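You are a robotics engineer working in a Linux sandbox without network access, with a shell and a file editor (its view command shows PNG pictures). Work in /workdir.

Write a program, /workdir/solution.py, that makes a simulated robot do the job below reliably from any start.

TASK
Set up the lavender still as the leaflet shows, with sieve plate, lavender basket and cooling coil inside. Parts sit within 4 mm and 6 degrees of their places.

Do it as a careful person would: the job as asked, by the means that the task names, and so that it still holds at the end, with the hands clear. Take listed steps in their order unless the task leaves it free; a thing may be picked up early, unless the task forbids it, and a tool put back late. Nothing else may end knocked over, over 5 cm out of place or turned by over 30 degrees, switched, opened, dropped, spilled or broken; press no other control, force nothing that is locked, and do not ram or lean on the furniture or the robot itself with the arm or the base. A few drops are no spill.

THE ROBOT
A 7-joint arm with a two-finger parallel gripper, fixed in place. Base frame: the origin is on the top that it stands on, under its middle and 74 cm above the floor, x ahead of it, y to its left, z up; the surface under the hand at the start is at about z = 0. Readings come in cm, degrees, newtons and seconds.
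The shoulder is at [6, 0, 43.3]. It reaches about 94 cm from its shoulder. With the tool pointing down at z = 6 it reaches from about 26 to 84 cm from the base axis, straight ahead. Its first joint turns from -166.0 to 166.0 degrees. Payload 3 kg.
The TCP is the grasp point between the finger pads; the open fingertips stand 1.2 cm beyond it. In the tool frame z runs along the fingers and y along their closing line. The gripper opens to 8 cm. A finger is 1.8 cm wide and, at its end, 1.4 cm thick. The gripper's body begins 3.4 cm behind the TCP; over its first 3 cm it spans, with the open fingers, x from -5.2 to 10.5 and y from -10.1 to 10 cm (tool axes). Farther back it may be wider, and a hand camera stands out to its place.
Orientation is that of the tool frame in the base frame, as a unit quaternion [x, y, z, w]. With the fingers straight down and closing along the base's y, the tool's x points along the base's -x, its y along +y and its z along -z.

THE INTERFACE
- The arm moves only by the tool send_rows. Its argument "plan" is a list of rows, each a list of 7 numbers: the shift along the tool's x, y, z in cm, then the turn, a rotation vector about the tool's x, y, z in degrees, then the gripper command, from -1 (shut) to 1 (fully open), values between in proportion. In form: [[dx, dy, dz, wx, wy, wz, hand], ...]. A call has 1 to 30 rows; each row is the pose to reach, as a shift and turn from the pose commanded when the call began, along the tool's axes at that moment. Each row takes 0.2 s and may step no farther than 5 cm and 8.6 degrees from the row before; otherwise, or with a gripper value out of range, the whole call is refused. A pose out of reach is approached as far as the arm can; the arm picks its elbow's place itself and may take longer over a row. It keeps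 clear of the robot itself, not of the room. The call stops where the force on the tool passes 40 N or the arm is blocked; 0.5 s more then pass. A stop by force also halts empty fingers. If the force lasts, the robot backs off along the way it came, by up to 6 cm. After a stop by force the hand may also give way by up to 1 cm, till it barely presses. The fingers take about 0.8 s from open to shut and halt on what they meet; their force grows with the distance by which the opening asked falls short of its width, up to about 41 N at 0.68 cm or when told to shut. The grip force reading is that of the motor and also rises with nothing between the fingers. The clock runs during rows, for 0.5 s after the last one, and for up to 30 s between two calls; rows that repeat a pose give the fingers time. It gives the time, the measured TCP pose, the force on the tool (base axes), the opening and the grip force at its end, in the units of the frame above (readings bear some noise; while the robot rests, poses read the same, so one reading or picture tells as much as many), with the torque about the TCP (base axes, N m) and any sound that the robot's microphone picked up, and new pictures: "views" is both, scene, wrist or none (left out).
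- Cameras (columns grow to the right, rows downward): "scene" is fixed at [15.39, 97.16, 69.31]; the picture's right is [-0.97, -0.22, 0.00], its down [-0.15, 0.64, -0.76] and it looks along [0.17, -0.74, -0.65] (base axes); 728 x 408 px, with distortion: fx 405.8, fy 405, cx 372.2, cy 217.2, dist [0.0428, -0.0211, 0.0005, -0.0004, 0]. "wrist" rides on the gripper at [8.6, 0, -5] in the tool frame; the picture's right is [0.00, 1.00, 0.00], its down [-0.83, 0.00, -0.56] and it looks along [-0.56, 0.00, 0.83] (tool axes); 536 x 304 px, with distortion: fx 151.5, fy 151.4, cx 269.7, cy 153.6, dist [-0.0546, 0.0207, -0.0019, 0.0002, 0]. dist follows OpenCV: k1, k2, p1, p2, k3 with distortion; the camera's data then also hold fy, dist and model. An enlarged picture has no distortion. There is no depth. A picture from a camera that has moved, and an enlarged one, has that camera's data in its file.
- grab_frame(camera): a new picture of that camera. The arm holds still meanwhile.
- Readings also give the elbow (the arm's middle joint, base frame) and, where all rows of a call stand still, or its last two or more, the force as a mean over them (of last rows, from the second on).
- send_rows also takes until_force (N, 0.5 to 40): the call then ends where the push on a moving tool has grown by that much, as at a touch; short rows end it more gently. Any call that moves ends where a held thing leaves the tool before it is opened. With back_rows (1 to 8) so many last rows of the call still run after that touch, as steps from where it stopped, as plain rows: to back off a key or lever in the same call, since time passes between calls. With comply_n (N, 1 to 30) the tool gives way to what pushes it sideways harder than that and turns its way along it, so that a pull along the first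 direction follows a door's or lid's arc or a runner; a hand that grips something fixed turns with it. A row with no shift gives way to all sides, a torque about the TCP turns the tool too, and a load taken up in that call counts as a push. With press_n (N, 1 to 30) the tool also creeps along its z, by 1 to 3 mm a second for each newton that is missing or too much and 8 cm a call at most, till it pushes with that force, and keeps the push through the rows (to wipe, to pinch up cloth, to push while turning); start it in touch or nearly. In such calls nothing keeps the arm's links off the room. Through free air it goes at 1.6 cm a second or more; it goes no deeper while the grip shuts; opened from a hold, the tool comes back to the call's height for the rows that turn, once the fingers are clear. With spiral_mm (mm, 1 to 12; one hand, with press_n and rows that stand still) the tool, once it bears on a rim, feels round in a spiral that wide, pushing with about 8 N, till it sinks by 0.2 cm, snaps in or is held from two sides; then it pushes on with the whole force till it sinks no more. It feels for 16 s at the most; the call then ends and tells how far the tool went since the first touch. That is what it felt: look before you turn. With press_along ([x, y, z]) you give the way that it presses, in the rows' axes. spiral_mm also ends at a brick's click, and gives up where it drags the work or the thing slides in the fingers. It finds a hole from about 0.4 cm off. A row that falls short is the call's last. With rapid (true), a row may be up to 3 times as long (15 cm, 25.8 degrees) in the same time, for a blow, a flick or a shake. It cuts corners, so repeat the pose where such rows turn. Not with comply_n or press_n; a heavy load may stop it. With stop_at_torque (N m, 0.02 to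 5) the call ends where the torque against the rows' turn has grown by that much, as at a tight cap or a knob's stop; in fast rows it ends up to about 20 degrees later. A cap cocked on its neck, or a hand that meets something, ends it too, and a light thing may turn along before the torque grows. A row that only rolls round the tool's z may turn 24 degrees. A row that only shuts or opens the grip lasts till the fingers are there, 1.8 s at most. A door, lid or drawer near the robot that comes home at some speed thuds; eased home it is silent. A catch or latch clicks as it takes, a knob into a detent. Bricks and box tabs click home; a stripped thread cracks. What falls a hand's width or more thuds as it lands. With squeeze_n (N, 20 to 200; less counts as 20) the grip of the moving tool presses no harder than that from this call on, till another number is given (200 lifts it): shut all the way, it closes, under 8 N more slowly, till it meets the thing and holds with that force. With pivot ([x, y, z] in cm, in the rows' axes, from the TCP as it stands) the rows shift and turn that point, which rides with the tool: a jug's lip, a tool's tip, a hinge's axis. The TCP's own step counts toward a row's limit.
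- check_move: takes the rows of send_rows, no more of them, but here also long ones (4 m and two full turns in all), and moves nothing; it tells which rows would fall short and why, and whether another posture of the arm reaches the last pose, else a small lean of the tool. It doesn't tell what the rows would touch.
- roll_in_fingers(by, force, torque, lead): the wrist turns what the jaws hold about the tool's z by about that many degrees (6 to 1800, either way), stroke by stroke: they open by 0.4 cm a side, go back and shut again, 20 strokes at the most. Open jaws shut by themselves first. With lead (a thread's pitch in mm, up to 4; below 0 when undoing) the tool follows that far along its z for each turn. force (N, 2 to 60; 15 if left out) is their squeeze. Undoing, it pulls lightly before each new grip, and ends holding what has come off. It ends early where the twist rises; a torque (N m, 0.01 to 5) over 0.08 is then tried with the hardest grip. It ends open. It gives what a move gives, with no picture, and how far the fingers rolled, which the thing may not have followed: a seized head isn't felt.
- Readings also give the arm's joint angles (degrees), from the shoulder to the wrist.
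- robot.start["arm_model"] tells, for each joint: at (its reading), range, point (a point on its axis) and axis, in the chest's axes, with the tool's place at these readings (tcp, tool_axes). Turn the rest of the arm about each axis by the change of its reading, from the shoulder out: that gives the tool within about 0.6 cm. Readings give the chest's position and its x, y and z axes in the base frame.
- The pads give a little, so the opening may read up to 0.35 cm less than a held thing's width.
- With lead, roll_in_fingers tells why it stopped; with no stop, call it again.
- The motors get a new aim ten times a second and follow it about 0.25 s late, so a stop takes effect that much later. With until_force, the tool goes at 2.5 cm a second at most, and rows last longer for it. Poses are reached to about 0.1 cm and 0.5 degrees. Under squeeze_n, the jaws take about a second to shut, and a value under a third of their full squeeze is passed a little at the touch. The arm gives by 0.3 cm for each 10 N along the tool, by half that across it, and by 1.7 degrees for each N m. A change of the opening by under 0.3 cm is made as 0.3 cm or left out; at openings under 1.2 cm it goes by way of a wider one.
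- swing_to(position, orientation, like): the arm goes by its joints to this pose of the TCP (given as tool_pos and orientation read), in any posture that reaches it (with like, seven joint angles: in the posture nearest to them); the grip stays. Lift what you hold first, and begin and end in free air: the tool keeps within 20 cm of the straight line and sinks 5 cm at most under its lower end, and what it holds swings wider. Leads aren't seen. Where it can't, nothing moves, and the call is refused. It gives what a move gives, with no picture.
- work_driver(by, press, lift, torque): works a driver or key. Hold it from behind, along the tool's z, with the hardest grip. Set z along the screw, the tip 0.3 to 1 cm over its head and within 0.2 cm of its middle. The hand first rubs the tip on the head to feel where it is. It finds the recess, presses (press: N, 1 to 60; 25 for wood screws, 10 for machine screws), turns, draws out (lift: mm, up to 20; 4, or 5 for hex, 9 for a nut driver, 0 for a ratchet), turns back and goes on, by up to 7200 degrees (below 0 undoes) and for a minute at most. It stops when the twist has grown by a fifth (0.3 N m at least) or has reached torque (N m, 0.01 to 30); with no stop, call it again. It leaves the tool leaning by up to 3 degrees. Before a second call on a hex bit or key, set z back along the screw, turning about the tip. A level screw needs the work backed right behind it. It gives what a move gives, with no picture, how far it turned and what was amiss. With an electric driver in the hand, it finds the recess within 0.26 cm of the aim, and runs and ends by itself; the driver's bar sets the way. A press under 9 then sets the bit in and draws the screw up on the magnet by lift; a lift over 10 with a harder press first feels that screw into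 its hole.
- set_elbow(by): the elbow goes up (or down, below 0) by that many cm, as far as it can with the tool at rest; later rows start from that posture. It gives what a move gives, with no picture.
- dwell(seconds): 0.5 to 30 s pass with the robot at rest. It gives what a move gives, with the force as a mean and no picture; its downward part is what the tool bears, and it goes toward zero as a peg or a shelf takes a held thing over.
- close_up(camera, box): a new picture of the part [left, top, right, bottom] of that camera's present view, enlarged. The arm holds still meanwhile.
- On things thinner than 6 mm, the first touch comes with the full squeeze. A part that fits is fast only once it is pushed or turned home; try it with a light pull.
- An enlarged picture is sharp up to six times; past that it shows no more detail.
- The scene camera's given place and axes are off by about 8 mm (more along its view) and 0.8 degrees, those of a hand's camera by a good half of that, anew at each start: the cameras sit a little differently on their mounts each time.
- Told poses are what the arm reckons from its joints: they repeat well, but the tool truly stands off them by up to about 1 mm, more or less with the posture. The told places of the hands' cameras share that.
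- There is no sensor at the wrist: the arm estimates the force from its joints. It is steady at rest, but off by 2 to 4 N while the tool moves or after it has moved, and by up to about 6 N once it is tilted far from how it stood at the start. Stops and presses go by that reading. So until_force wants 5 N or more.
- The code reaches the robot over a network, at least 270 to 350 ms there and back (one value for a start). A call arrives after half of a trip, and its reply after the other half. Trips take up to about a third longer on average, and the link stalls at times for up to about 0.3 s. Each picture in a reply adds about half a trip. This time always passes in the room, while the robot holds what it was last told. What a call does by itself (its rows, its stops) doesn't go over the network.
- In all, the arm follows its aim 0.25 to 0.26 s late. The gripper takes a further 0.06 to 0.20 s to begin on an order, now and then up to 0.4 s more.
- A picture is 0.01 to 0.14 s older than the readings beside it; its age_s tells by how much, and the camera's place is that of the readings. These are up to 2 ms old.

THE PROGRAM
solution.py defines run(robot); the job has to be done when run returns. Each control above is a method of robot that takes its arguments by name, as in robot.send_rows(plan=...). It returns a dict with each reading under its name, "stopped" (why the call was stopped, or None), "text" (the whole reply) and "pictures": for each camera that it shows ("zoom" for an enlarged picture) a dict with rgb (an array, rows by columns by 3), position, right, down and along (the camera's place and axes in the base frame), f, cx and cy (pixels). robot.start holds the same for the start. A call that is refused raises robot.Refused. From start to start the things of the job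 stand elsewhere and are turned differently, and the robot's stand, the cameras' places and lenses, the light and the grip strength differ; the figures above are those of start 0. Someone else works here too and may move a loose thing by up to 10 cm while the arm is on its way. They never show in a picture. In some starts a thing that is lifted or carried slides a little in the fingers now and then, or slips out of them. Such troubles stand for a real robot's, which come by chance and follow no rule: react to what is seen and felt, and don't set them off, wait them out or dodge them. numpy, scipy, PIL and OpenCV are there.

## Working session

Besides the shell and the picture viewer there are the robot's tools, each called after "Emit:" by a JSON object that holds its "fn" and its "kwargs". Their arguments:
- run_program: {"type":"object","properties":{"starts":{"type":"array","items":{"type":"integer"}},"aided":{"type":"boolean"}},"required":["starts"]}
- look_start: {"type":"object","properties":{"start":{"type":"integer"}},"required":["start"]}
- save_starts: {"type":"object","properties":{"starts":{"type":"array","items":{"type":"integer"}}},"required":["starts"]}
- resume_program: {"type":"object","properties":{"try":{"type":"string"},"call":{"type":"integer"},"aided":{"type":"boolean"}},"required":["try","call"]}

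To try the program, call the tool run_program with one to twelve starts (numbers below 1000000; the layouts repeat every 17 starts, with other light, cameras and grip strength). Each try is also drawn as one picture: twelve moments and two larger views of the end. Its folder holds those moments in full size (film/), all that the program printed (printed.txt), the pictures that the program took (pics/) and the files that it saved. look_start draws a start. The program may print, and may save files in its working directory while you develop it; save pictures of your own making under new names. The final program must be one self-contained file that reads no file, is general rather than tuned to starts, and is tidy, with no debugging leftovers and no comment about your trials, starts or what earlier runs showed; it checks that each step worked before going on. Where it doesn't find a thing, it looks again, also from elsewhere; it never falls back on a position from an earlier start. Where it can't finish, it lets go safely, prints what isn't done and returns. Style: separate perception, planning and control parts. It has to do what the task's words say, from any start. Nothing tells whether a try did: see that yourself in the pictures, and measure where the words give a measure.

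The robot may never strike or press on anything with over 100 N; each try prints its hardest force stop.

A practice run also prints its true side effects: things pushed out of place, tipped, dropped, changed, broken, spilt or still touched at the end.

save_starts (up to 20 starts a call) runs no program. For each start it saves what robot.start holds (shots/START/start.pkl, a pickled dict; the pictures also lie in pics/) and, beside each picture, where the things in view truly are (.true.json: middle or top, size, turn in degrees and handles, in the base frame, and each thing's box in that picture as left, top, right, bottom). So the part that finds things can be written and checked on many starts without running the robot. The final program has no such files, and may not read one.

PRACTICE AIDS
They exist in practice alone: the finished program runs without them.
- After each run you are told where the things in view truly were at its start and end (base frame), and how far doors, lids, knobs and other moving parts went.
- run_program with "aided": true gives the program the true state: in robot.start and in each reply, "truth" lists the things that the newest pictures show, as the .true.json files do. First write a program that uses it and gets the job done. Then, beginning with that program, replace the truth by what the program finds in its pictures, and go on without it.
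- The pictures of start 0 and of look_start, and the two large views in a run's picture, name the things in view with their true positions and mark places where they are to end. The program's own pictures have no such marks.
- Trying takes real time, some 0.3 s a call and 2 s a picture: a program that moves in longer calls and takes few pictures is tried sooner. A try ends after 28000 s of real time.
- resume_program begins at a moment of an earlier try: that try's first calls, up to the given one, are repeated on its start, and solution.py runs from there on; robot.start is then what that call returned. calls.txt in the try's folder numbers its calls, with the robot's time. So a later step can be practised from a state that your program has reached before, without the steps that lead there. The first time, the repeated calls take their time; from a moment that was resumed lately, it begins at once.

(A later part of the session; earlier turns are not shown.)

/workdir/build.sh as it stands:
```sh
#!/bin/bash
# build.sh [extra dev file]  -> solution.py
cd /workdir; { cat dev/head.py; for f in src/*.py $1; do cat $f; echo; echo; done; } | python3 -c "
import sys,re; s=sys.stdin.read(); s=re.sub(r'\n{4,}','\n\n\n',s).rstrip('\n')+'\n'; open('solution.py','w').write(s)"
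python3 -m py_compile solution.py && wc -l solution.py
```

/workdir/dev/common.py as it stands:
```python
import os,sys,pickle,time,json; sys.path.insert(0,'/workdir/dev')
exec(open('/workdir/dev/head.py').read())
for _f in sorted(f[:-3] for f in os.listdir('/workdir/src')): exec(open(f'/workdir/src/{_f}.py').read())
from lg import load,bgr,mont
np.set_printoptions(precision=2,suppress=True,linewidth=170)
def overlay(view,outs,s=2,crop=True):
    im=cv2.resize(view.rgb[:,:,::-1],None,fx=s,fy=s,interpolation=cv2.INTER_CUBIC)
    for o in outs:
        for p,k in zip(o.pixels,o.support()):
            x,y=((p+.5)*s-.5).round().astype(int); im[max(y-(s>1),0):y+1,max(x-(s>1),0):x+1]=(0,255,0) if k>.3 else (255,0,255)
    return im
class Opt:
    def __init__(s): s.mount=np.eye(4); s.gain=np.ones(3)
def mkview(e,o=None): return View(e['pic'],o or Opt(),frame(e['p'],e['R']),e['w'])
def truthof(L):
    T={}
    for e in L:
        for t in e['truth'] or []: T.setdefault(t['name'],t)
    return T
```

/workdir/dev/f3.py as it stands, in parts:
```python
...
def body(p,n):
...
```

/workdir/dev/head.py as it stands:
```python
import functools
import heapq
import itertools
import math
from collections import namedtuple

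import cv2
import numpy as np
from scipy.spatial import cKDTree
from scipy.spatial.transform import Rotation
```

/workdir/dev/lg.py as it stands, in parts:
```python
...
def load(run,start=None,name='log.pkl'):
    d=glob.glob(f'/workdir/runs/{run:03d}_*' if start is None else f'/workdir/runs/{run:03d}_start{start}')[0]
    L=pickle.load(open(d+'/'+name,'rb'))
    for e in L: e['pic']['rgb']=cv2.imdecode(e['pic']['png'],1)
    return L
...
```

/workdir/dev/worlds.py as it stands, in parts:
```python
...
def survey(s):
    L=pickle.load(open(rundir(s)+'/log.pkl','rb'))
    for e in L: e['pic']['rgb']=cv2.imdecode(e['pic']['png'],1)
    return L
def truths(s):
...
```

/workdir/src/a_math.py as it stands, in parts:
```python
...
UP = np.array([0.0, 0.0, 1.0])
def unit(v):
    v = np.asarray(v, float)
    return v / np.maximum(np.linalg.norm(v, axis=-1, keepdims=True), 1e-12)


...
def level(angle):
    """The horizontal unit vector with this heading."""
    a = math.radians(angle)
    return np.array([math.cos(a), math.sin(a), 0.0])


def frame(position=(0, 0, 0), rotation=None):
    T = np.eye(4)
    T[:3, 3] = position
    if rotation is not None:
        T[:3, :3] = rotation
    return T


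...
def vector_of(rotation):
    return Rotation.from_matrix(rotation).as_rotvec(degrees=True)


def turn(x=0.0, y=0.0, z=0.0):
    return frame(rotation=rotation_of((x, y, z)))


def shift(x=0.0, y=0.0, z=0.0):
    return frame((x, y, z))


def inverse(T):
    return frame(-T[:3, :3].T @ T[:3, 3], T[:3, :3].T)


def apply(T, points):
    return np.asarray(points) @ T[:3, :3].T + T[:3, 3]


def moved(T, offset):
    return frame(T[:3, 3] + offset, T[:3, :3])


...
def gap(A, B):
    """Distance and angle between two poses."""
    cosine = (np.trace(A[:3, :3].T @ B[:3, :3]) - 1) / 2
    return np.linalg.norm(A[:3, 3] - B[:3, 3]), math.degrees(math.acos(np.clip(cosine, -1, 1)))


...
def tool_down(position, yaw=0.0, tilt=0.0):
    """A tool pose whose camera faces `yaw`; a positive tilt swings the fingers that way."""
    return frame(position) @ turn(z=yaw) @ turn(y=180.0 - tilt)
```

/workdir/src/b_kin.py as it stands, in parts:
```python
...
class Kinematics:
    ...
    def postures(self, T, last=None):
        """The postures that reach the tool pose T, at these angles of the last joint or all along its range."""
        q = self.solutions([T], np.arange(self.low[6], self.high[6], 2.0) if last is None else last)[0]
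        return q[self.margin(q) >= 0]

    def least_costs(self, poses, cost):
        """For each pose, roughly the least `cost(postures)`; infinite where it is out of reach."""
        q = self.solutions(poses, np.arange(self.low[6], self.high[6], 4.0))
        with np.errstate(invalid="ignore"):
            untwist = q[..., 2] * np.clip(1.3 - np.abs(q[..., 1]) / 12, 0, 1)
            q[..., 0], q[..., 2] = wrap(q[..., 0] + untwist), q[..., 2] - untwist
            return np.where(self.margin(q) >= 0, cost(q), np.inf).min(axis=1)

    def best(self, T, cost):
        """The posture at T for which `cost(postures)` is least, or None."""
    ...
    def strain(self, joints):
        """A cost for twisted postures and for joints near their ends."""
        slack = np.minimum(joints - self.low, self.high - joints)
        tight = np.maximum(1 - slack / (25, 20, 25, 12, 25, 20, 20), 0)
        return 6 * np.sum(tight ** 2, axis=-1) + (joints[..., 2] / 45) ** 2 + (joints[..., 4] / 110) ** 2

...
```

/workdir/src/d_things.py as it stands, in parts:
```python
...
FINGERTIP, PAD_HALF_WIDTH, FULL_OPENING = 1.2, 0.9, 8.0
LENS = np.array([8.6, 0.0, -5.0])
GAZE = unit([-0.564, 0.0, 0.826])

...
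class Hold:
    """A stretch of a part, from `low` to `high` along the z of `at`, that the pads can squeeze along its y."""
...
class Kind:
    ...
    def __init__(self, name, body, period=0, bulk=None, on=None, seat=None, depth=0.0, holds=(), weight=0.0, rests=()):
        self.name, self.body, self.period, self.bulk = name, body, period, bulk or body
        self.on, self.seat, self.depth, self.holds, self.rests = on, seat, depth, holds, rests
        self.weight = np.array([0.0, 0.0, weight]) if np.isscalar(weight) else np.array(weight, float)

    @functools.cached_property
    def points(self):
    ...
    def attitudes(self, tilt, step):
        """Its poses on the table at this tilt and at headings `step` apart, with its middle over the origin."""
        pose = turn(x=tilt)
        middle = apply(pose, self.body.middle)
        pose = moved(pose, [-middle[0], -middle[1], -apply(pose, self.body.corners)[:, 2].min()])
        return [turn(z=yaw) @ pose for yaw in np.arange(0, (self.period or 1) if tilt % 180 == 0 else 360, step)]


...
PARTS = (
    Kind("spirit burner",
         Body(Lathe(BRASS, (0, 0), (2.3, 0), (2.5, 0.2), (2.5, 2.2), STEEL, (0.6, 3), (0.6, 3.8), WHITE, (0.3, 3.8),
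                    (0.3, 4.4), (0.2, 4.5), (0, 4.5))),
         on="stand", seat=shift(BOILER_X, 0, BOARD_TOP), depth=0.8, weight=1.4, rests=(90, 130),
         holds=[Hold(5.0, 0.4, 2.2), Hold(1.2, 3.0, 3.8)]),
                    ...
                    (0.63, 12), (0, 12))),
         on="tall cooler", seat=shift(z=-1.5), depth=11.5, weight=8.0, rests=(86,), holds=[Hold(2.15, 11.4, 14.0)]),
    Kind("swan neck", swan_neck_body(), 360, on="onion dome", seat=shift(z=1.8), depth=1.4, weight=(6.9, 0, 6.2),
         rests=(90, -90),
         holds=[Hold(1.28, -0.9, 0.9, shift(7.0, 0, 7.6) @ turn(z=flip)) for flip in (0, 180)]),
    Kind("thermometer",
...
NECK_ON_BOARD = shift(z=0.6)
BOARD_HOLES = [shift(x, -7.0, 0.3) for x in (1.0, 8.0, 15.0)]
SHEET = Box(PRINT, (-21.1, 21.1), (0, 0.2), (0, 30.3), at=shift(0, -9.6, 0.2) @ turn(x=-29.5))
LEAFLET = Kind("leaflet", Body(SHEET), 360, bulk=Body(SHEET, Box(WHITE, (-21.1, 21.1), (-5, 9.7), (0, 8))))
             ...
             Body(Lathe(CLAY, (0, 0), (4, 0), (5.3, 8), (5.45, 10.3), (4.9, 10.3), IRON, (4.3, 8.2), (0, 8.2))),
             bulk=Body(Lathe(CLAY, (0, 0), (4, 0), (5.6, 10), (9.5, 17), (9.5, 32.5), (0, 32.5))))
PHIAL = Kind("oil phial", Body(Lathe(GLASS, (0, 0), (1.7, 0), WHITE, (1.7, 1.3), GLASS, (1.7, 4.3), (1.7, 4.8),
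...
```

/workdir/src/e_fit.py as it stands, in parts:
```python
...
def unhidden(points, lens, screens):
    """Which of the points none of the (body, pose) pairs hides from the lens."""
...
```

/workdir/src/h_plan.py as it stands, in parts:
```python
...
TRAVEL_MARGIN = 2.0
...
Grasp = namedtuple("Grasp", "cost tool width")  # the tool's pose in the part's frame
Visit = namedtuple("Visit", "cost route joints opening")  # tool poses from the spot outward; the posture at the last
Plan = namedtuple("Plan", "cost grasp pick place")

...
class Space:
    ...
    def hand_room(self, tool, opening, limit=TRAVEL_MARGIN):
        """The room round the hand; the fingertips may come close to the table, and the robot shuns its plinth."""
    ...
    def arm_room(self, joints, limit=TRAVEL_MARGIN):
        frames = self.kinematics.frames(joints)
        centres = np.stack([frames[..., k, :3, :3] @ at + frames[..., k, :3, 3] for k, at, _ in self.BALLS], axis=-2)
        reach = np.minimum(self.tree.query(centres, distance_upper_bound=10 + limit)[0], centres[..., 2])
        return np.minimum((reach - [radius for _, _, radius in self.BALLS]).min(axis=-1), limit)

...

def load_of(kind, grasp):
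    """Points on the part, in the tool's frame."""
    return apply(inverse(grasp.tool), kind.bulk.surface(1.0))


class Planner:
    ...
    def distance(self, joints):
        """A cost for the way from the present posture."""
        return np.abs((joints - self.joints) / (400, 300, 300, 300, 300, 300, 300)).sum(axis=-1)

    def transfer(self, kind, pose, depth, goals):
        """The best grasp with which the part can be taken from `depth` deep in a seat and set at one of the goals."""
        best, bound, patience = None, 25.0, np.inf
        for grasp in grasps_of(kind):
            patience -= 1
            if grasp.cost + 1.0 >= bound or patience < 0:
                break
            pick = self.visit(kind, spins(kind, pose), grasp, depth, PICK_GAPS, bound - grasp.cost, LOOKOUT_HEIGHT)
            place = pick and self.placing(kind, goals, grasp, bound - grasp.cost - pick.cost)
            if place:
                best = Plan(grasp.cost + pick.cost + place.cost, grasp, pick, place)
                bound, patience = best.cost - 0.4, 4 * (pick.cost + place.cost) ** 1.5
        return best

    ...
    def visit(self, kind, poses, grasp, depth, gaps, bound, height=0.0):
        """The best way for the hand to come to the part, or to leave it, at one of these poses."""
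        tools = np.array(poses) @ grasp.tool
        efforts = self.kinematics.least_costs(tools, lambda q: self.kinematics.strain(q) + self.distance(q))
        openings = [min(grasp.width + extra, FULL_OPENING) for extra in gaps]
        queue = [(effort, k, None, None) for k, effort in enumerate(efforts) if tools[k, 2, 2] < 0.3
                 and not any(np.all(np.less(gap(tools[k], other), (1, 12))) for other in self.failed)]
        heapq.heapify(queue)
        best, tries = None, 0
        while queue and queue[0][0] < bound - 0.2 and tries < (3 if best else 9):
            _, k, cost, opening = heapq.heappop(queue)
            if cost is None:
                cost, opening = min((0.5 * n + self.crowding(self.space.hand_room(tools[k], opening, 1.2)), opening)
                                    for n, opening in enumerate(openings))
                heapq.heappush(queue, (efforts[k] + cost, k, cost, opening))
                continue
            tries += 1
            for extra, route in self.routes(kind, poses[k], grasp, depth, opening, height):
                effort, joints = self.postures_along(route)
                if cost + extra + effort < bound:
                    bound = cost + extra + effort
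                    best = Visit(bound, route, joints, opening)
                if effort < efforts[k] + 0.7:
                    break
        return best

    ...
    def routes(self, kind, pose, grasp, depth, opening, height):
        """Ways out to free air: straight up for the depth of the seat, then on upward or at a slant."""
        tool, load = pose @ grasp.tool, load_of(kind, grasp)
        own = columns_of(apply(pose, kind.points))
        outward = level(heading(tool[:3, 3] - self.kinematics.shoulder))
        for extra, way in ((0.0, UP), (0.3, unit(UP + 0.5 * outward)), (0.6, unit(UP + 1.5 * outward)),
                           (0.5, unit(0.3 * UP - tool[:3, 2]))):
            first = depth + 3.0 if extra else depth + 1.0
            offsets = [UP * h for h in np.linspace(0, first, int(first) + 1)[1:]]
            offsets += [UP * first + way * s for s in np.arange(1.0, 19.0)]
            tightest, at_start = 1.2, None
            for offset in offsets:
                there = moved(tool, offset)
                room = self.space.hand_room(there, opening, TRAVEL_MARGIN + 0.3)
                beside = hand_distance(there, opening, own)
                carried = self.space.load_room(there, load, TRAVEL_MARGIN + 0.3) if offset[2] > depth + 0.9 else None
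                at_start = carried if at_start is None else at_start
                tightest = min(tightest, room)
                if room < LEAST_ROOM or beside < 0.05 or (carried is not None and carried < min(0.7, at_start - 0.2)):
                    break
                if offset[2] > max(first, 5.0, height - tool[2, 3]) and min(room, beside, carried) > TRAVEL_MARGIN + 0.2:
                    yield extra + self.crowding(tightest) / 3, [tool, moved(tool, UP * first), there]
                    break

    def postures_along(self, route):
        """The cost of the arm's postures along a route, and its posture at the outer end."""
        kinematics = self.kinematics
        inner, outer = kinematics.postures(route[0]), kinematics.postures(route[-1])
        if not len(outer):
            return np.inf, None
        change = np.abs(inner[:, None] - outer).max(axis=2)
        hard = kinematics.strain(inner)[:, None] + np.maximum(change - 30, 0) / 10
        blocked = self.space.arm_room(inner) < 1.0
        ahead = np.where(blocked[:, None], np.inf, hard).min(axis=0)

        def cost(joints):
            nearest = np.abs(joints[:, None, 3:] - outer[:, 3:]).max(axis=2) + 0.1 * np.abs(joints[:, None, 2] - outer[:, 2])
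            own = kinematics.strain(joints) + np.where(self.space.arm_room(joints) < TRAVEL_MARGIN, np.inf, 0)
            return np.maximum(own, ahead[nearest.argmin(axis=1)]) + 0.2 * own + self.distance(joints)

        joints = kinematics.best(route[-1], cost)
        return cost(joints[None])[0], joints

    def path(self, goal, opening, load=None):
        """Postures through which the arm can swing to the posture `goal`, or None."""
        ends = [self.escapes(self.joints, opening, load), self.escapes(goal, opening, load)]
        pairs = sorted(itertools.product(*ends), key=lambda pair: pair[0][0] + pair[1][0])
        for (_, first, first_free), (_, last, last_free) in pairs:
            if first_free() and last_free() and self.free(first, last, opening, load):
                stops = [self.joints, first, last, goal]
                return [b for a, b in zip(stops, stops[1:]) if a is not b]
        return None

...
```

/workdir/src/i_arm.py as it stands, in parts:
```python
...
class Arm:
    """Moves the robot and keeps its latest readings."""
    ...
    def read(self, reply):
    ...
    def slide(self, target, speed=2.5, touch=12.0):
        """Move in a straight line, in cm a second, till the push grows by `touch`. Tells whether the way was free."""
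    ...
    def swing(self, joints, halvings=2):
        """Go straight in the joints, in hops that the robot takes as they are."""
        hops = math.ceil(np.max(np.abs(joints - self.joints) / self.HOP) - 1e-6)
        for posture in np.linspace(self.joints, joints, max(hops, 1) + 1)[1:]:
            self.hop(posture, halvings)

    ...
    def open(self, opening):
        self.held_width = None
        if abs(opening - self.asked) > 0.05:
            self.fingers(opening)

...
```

View /workdir/start0/pics/000_scene.png

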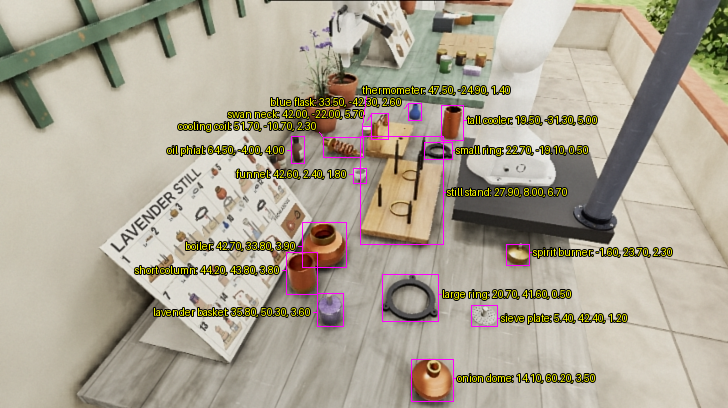

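```bash
cd /workdir && cat > dev/t.py <<'E'
from worlds import *
np.set_printoptions(precision=3,suppress=True)
for s in (0,5):
    S=pickle.load(open(f'/workdir/shots/{s}/start.pkl','rb')); p=S['pictures']['wrist']
    tool=frame(S['tool_pos'],Rotation.from_quat(S['orientation']).as_matrix())
    told=frame(p['position'],np.array([p['right'],p['down'],p['along']]).T); r=inverse(tool)@told
    print('start',r[:3,3],vector_of(r[:3,:3]),{k:v for k,v in p.items() if k not in('rgb','position','right','down','along')})
    for e in survey(s)[:8]:
        v=mkview(e); r=inverse(v.tool)@v.told
        print(e['tag'],r[:3,3],vector_of(r[:3,:3]),v.told[:3,3],v.f,v.centre)
print(S.keys())
E
cd dev && OMP_NUM_THREADS=1 python3 t.py; head -c 1500 ../runs/011_start0/calls.txt
```

```text
start [ 8.72  -0.077 -5.13 ] [-26.852 -26.893  87.025] {'f': 151.5, 'cx': 269.7, 'cy': 153.6, 'fy': 151.4, 'dist': array([-0.055,  0.021, -0.002,  0.   ,  0.   ]), 'model': 'radial', 'age_s': 0.045}
inner [ 8.562 -0.043 -5.171] [-26.794 -26.773  86.964] [ -4.03 -37.17  49.58] 293.0 [271.6 307.4]
outer [ 8.562 -0.043 -5.171] [-26.8   -26.779  86.948] [ -4.03 -37.17  49.58] 291.6 [271.5 127.1]
inner [ 8.661 -0.097 -5.114] [-27.04  -26.832  87.302] [ 22.12 -34.8   49.58] 293.0 [271.6 307.4]
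outer [ 8.66  -0.119 -5.114] [-27.062 -26.825  87.324] [ 22.1  -34.81  49.58] 291.6 [271.5 127.1]
inner [ 8.727 -0.129 -5.115] [-26.896 -26.839  87.173] [ 40.63 -16.25  49.51] 293.0 [271.6 307.4]
outer [ 8.735 -0.133 -5.112] [-26.89  -26.84   87.188] [ 40.62 -16.25  49.51] 291.6 [271.5 127.1]
inner [ 8.77  -0.071 -5.127] [-26.853 -26.851  87.255] [42.97  9.87 49.59] 293.0 [271.6 307.4]
outer [ 8.772 -0.081 -5.126] [-26.857 -26.856  87.272] [42.97  9.86 49.59] 291.6 [271.5 127.1]
start [ 8.7   0.07 -5.12] [-26.849 -26.811  87.064] {'f': 151.5, 'cx': 269.7, 'cy': 153.6, 'fy': 151.4, 'dist': array([-0.055,  0.021, -0.002,  0.   ,  0.   ]), 'model': 'radial', 'age_s': 0.098}
inner [ 8.691 -0.082 -5.105] [-26.805 -26.854  87.005] [ -4.05 -36.97  49.54] 293.0 [271.6 307.4]
outer [ 8.694 -0.082 -5.115] [-26.797 -26.874  86.988] [ -4.05 -36.97  49.55] 291.6 [271.5 127.1]
inner [ 8.735 -0.031 -5.106] [-26.797 -26.752  87.122] [ 22.18 -34.72  49.54] 293.0 [271.6 307.4]
outer [ 8.738 -0.031 -5.115] [-26.791 -26.758  87.118] [ 22.18 -34.72  49.55] 291.6 [271.5 127.1]
inner [ 8.766 -0.033 -5.114] [-26.937 -26.828  87.218] [ 40.6  -16.15  49.53] 293.0 [271.6 307.4]
outer [ 8.771 -0.068 -5.112] [-26.948 -26.824  87.256] [ 40.58 -16.18  49.53] 291.6 [271.5 127.1]
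inner [ 8.688  0.073 -5.075] [-26.768 -26.812  87.008] [42.98  9.96 49.53] 293.0 [271.6 307.4]
outer [ 8.686  0.083 -5.076] [-26.772 -26.818  87.002] [42.98  9.97 49.53] 291.6 [271.5 127.1]
dict_keys(['stopped', 'text', 'clock', 'tool_pos', 'orientation', 'force', 'wrist_torque', 'gripper_width', 'grip_force', 'joint angles', 'elbow', 'chest position', 'chest axes', 'pictures', 'arm_model'])
1 1.3 s send_rows
2 3.4 s swing_to
3 5.4 s swing_to
4 7.5 s swing_to
5 7.8 s close_up
6 8.4 s close_up
7 10.6 s swing_to
8 10.9 s close_up
9 11.4 s close_up
10 13.9 s swing_to
11 14.3 s close_up
12 14.8 s close_up
13 17.3 s swing_to
14 17.7 s close_up
15 18.2 s close_up
16 20.6 s swing_to
17 21.0 s close_up
18 21.5 s close_up
19 24.0 s swing_to
20 24.4 s close_up
21 24.9 s close_up
```

```bash
cd /workdir && cat > dev/e9.py <<'E'
def run(robot):
    np.set_printoptions(precision=3,suppress=True,linewidth=200)
    arm=Arm(robot); K=arm.kinematics
    def rel(tag,p):
        told=frame(p['position'],np.array([p['right'],p['down'],p['along']]).T); r=inverse(arm.tool)@told
        f=inverse(K.tool(arm.joints))@told
        print(tag,r[:3,3],vector_of(r[:3,:3]).round(2),'fk',f[:3,3].round(2),'tool',arm.tool[:3,3])
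    z=lambda: robot.close_up(camera='wrist',box=[134,0,402,152])['pictures']['zoom']
    rel('start',robot.start['pictures']['wrist'])
    for a,yaw,t in ((0,0,0),(40,100,0),(-40,-40,-20),(0,0,40)):
        arm.swing(K.best(tool_down(np.array([6,0,42])+level(a)*45,yaw,t),K.strain)); rel('swing',z())
        arm.read(robot.dwell(seconds=0.5)); rel('dwell',z())
        goal=moved(arm.tool,[1,1,-3]); arm.slide(goal); rel('slide',z()); print('   err',arm.tool[:3,3]-goal[:3,3],gap(arm.tool,goal))
        r=robot.send_rows(plan=[[0]*6+[1]],views='wrist'); arm.read(r); rel('still',r['pictures']['wrist'])
        for d in ([.1,0,0],[0,.05,0],[-.1,-.1,0]):
            goal=moved(arm.tool,d); arm.slide(goal,touch=None); print('   small',d,arm.tool[:3,3]-goal[:3,3])
    print(r['text'])
E
./build.sh dev/e9.py
```

```text
1483 solution.py
```

Emit:
{"fn": "run_program", "kwargs": {"starts": [0], "aided": true}}

```text
start 0: the program ran to its end; ended at 50 s after 42 calls; force stops 0; side effects: none; picture: runs/014_start0/film.png
truly, at the start (base frame, cm): still stand middle [27.9, 8.0, 6.7], turned -90.0 degrees; spirit burner middle [-1.6, 23.7, 2.3], turned -3.0 degrees; large ring middle [20.7, 41.6, 0.5], turned -174.0 degrees; boiler middle [42.7, 33.8, 3.9], turned -86.0 degrees; sieve plate middle [5.4, 42.4, 1.2], turned -5.0 degrees; short column middle [44.2, 43.8, 3.8], turned -85.0 degrees; lavender basket middle [35.8, 50.3, 3.6], turned 66.0 degrees; onion dome middle [14.1, 60.2, 3.5], turned 1.0 degrees; blue flask middle [33.5, -42.3, 2.6], turned 170.0 degrees; funnel middle [42.6, 2.4, 1.8], turned -73.0 degrees; small ring middle [22.7, -19.1, 0.5], turned -57.0 degrees; tall cooler middle [19.5, -31.3, 5.0], turned -117.0 degrees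; cooling coil middle [51.7, -10.7, 2.3], turned 77.0 degrees; swan neck middle [42.0, -22.0, 5.7], turned -90.0 degrees; thermometer middle [47.5, -24.9, 1.4], turned -130.0 degrees; oil phial middle [64.5, -4.0, 4.0], turned -70.0 degrees
truly, at the end (base frame, cm): still stand middle [27.9, 8.0, 6.7], turned -90.0 degrees; spirit burner middle [-1.6, 23.7, 2.3], turned -3.0 degrees; large ring middle [20.7, 41.6, 0.5], turned -174.0 degrees; boiler middle [42.7, 33.8, 3.9], turned -86.0 degrees; sieve plate middle [5.4, 42.4, 1.2], turned -5.0 degrees; short column middle [44.2, 43.8, 3.8], turned -85.0 degrees; lavender basket middle [35.8, 50.3, 3.6], turned 66.0 degrees; onion dome middle [14.1, 60.2, 3.5], turned 1.0 degrees; blue flask middle [33.5, -42.3, 2.6], turned 170.0 degrees; funnel middle [42.6, 2.4, 1.8], turned -73.0 degrees; small ring middle [22.7, -19.1, 0.5], turned -57.0 degrees; tall cooler middle [19.5, -31.3, 5.0], turned -117.0 degrees; cooling coil middle [51.7, -10.7, 2.3], turned 77.0 degrees; swan neck middle [42.0, -22.0, 5.7], turned -90.0 degrees; thermometer middle [47.5, -24.9, 1.4], turned -130.0 degrees; oil phial middle [64.5, -4.0, 4.0], turned -70.0 degrees
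5.15] [-26.83 -26.91  87.13] fk [ 8.72 -0.11 -5.19] tool [51.99  1.   38.98]
   small [0.1, 0, 0] [0.   0.04 0.02]
   small [0, 0.05, 0] [ 0.   -0.05  0.  ]
   small [-0.1, -0.1, 0] [0.01 0.07 0.  ]
swing [ 8.664  0.128 -5.141] [-26.81 -26.79  87.09] fk [ 8.6   0.16 -5.15] tool [40.44 28.96 42.04]
dwell [ 8.658  0.125 -5.144] [-26.69 -26.81  87.15] fk [ 8.68  0.13 -5.14] tool [40.44 28.94 42.05]
slide [ 8.64   0.098 -5.154] [-26.73 -26.79  87.1 ] fk [ 8.65  0.09 -5.15] tool [41.45 29.9  39.02]
   err [ 0.01 -0.04 -0.03] (np.float64(0.05099019513592746), 0.08790825716867037)
still [ 8.642  0.088 -5.144] [-26.73 -26.79  87.1 ] fk [ 8.58  0.12 -5.16] tool [41.44 29.9  39.03]
   small [0.1, 0, 0] [ 0.02  0.   -0.03]
   small [0, 0.05, 0] [0.07 0.09 0.01]
   small [-0.1, -0.1, 0] [-0.07 -0.09  0.  ]
swing [ 8.69  -0.102 -5.129] [-26.81 -26.86  86.95] fk [ 8.74 -0.15 -5.15] tool [ 40.43 -28.94  41.99]
dwell [ 8.693 -0.073 -5.138] [-26.82 -26.88  87.02] fk [ 8.74 -0.09 -5.15] tool [ 40.43 -28.94  41.98]
slide [ 8.682 -0.102 -5.1  ] [-26.83 -26.91  87.03] fk [ 8.69 -0.12 -5.1 ] tool [ 41.46 -27.97  39.01]
   err [ 0.03 -0.03  0.03] (np.float64(0.051961524227066236), 2.4148365394514667e-06)
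still [ 8.7   -0.108 -5.125] [-26.82 -26.91  87.04] fk [ 8.7  -0.12 -5.17] tool [ 41.46 -27.97  38.99]
   small [0.1, 0, 0] [-0.01  0.02  0.01]
   small [0, 0.05, 0] [ 0.   -0.05  0.  ]
   small [-0.1, -0.1, 0] [-0.01  0.08 -0.02]
swing [ 8.594 -0.08  -5.166] [-26.75 -26.8   87.05] fk [ 8.62 -0.05 -5.17] tool [50.98  0.05 41.98]
dwell [ 8.61  -0.05  -5.172] [-26.85 -26.89  87.04] fk [ 8.62 -0.03 -5.2 ] tool [51.    0.02 41.96]
slide [ 8.674 -0.07  -5.173] [-26.84 -26.89  87.03] fk [ 8.59 -0.05 -5.21] tool [52.02  1.01 39.03]
   err [ 0.02 -0.01  0.07] (np.float64(0.07348469228349647), 1.7075472925031877e-06)
still [ 8.66  -0.056 -5.175] [-26.76 -26.96  86.96] fk [ 8.59 -0.06 -5.21] tool [52.01  0.99 39.02]
   small [0.1, 0, 0] [ 0.01  0.02 -0.01]
   small [0, 0.05, 0] [-0.01 -0.05 -0.01]
   small [-0.1, -0.1, 0] [ 0.    0.07 -0.02]
clock: 46.5
tool_pos: [52.01, 0.99, 39.02]
orientation: [-0.001, 0.94, 0.001, 0.342]
force: [2.4, -0.8, -0.4]
mean force: [2.39, -0.88, -0.39]
wrist_torque: [0.14, 0.23, 0.09]
gripper_width: 7.99
grip_force: 0.1
joint angles: [-3.2, -19.3, 12.1, 163.0, 30.9, -4.2, -22.1]
elbow: [3.28, 1.9, 75.83]
joints allow a turn about the tool's z of: [180.0, -270.0]
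chest position: [0.0, 0.0, 43.29]
chest axes: [[1.0, 0.0, 0.0], [0.0, 1.0, 0.0], [0.0, 0.0, 1.0]]
```

```bash
cd /workdir
python3 - <<'E'
import re
p='/workdir/src/h_plan.py'; s=open(p).read()
s=s.replace('''Visit = namedtuple("Visit", "cost route joints opening")  # tool poses from the spot outward; the posture at the last
''','''# The part's pose and depth in its seat; the tool's offsets from there on its way out; the posture at the end of that way.
Visit = namedtuple("Visit", "cost pose depth route joints opening")
''')
s=s.replace('''def load_of(kind, grasp):''','''def nearest_spin(kind, pose, near):
    """Of all the poses in which the part looks as it does in `pose`, the one most like `near`."""
    relative = pose[:3, :3].T @ near[:3, :3]
    angle = math.degrees(math.atan2(relative[1, 0] - relative[0, 1], relative[0, 0] + relative[1, 1]))
    return pose @ turn(z=round(angle / kind.period) * kind.period if kind.period else angle)


def load_of(kind, grasp):''')
s=s.replace('''    def transfer(self, kind, pose, depth, goals):''','''    def effort(self, joints):
        return self.kinematics.strain(joints) + self.distance(joints)

    def transfer(self, kind, pose, depth, goals):''')
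s=s.replace('''        efforts = self.kinematics.least_costs(tools, lambda q: self.kinematics.strain(q) + self.distance(q))
''','''        efforts = np.maximum(*(self.kinematics.least_costs(shift(z=rise) @ tools, self.effort) for rise in (0, depth + 2)))
''')
s=s.replace('''                effort, joints = self.postures_along(route)
                if cost + extra + effort < bound:
                    bound = cost + extra + effort
                    best = Visit(bound, route, joints, opening)
''','''                effort, joints = self.postures_along(tools[k], moved(tools[k], route[-1]))
                if cost + extra + effort < bound:
                    bound = cost + extra + effort
                    best = Visit(bound, poses[k], depth, route, joints, opening)
''')
s=s.replace('''[tool, moved(tool, UP * first), there]''','''[UP * first, offset]''')
a=s.index('    def postures_along'); b=s.index('    def path(')
s=s[:a]+'''    def postures_along(self, spot, outside):
        """The cost of the arm's postures from a tool pose out to another, and its posture out there."""
        kinematics = self.kinematics
        inner, outer = kinematics.postures(spot), kinematics.postures(outside)
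        if not len(inner) or not len(outer):
            return np.inf, None
        hard = kinematics.strain(inner)[:, None] + np.maximum(np.abs(inner[:, None] - outer).max(axis=2) - 30, 0) / 10

        def nearest(joints):
            return np.argmin(np.abs(joints[:, None, 3:] - outer[:, 3:]).max(axis=2)
                             + 0.1 * np.abs(joints[:, None, 2] - outer[:, 2]), axis=1)

        def cost(joints):
            own = kinematics.strain(joints)
            return np.maximum(own, hard.min(axis=0)[nearest(joints)]) + 0.2 * own + self.distance(joints)

        joints = kinematics.best(outside, cost)
        within = inner[hard[:, nearest(joints[None])[0]].argmin()]
        if self.space.arm_room(within) < 1.0 or self.space.arm_room(joints) < TRAVEL_MARGIN:
            return np.inf, None
        return cost(joints[None])[0], joints

    def parking(self, kind, holes, avoid):
        """Goals for setting a part down in order to take it anew: the holes, then the roomiest spots on the table."""
        spots = np.array([level(a) * r for a in range(-80, 81, 4) for r in range(38, 63, 3)])
        beside = [self.space.tree.query(spots + UP * z)[0] for z in (2, 10, 18)]
        merit = np.minimum(np.min([beside[0] + 3, *beside[1:]], axis=0), 16) - np.linalg.norm(spots - avoid, axis=1) / 30
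        merit[np.linalg.norm(spots - avoid, axis=1) < 8] = -np.inf
        chosen = []
        for spot in spots[np.argsort(-merit)]:
            if len(chosen) < 2 and all(np.linalg.norm(spot - other) > 10 for other in chosen):
                chosen.append(spot)
        tilts = (0, *kind.rests[:1]) if kind.foot > 0.5 and kind.period < 360 else kind.rests[:1]
        return ([(hole, HOLE_DEPTH) for hole in holes]
                + [(moved(pose, spot), 0.0) for tilt in tilts for spot in chosen for pose in kind.attitudes(tilt, 60)])

    def lookout(self, point, distance, yaws, screens=()):
        """The handiest posture from which the camera sees a point, facing one of these ways; or None."""
        tools = [tool_down((0, 0, 0), yaw, tilt) for yaw in yaws for tilt in (0, -15, 15, -30)]
        tools = [moved(tool, point - apply(tool, LENS + distance * CLEAR_SIGHT)) for tool in tools]
        efforts = self.kinematics.least_costs(tools, self.effort) + np.tile((0, 0.2, 0.2, 0.5), len(yaws))
        for k in np.argsort(efforts)[:np.sum(efforts < 8)]:
            if (self.space.hand_room(tools[k], FULL_OPENING, 4.0) >= 4.0
                    and unhidden(np.array([point]), apply(tools[k], LENS), screens)[0]):
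                joints = self.kinematics.best(tools[k], self.effort)
                if joints is not None and self.space.arm_room(joints) >= TRAVEL_MARGIN:
                    return joints
        return None

'''+s[b:]
open(p,'w').write(s)

p='/workdir/src/d_things.py'; s=open(p).read()
s=s.replace('''GAZE = unit([-0.564, 0.0, 0.826])''','''CLEAR_SIGHT = unit([-0.4, 0.0, 0.92])  # a line of sight from the lens that passes well clear of the fingers''')
s=s.replace('''        self.weight = np.array([0.0, 0.0, weight]) if np.isscalar(weight) else np.array(weight, float)
''','''        self.weight = np.array([0.0, 0.0, weight]) if np.isscalar(weight) else np.array(weight, float)
        self.foot = np.linalg.norm(body.corners[body.corners[:, 2] < 0.01, :2], axis=1).max(initial=0)
''')
s=s.replace('''rests=(86,), holds=[Hold(2.15, 11.4, 14.0)]),''','''rests=(86,),
         holds=[Hold(2.15, 11.4, 14.0), Hold(3.9, 5.0, 9.7, cost=3)]),''')
s=s.replace('''holds=[Hold(1.28, -0.9, 0.9, shift(7.0, 0, 7.6) @ turn(z=flip)) for flip in (0, 180)]),''','''holds=[Hold(1.28, -0.9, 0.9, shift(7.0, 0, 7.6) @ turn(x=roll) @ turn(z=flip), abs(roll) / 25)
                for flip in (0, 180) for roll in (0, -30, 30, -60, 60, -90, 90)]),''')
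s=s.replace('''BOARD_HOLES = [shift(x, -7.0, 0.3) for x in (1.0, 8.0, 15.0)]
''','''BOARD_HOLES, HOLE_DEPTH = [shift(x, -7.0, 0.3) for x in (1.0, 8.0, 15.0)], 2.0
''')
s=s.replace('''(5.6, 10), (9.5, 17), (9.5, 32.5), (0, 32.5))))''','''(5.6, 10), (9.3, 14), (9.3, 23), (7.5, 27), (7, 32.5), (0, 32.5))))''')
open(p,'w').write(s)
E
cat > dev/t.py <<'E'
from worlds import *
for k in PARTS: print(k.name,round(k.foot,2),end='; ')
for s in range(17):
    T=truths(s); W=dict(pickle.load(open(f'/workdir/dev/w{s}.pkl','rb'))['things']); B=inverse(W['parts board'])
    print(s,[(t['name'][:6],apply(B,t['centre']).round(1).tolist(),t['foot_top_z'],t['tilt']) for t in T if t['name'] in('thermometer','funnel','cooling coil') and (np.linalg.norm(apply(B,t['centre'])-[8,-3,0])<16 or t['name']=='thermometer')])
print(T[3])
E
cd dev; OMP_NUM_THREADS=1 python3 t.py
```

```text
spirit burner 2.3; large ring 6.55; boiler 3.55; sieve plate 2.5; short column 2.4; lavender basket 2.22; onion dome 2.36; blue flask 2.0; funnel 0.63; small ring 5.35; tall cooler 2.25; cooling coil 0.25; swan neck 16.42; thermometer 0.18; 0 [('thermo', [10.9, 5.4, 1.4], [0.0, 2.8], 0)]
1 [('thermo', [-10.8, 0.3, 1.4], [0.0, 2.8], 0)]
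2 [('funnel', [13.9, -12.3, 1.4], [-1.9, 4.7], 62), ('thermo', [17.7, -26.9, 1.4], [0.0, 2.8], 0)]
3 [('coolin', [1.6, 7.4, 2.4], [-0.6, 5.5], 89), ('thermo', [-9.4, 12.9, 1.4], [0.0, 2.8], 0)]
4 [('funnel', [16.5, -16.0, 1.8], [0.0, 3.6], 0), ('coolin', [0.9, -7.2, 7.0], [0.0, 14.0], 0), ('thermo', [6.1, 4.8, 1.4], [0.0, 2.8], 0)]
5 [('coolin', [1.2, -7.1, 7.0], [0.0, 14.0], 0), ('thermo', [5.7, 4.9, 1.4], [0.0, 2.8], 0)]
6 [('thermo', [11.1, 6.7, 1.4], [0.0, 2.8], 0)]
7 [('thermo', [17.7, -33.4, 1.4], [0.0, 2.8], 0)]
8 [('thermo', [26.0, -25.5, 1.4], [0.0, 2.8], 0)]
9 [('funnel', [3.5, 6.8, 1.8], [0.0, 3.6], 0), ('thermo', [25.9, -6.7, 1.4], [0.0, 2.8], 0)]
10 [('coolin', [1.1, -6.9, 7.0], [0.0, 14.0], 0), ('thermo', [19.4, -16.2, 1.4], [0.0, 2.8], 0)]
11 [('thermo', [30.0, -28.4, 1.4], [0.0, 2.8], 0)]
12 [('coolin', [1.0, 7.4, 2.3], [-0.7, 5.2], 86), ('thermo', [-21.6, 12.8, 1.4], [0.0, 2.8], 0)]
13 [('funnel', [0.3, 7.8, 1.8], [0.0, 3.6], 0), ('thermo', [12.2, -23.1, 1.4], [0.0, 2.8], 0)]
14 [('thermo', [22.7, -10.2, 1.4], [0.0, 2.8], 0)]
15 [('funnel', [7.8, -7.1, 2.4], [0.6, 4.2], 0), ('coolin', [5.4, 8.4, 2.3], [-0.7, 5.2], 86), ('thermo', [-9.4, 10.2, 1.4], [0.0, 2.8], 0)]
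16 [('coolin', [0.8, -6.9, 7.0], [0.0, 14.0], 0), ('thermo', [-3.0, 6.5, 1.4], [0.0, 2.8], 0)]
{'name': 'boiler', 'centre': [57.3, -2.6, 3.9], 'size': [9.8, 10.0, 7.8], 'yaw': -127.0, 'tilt': 0, 'foot_top_z': [0.0, 7.8]}
```

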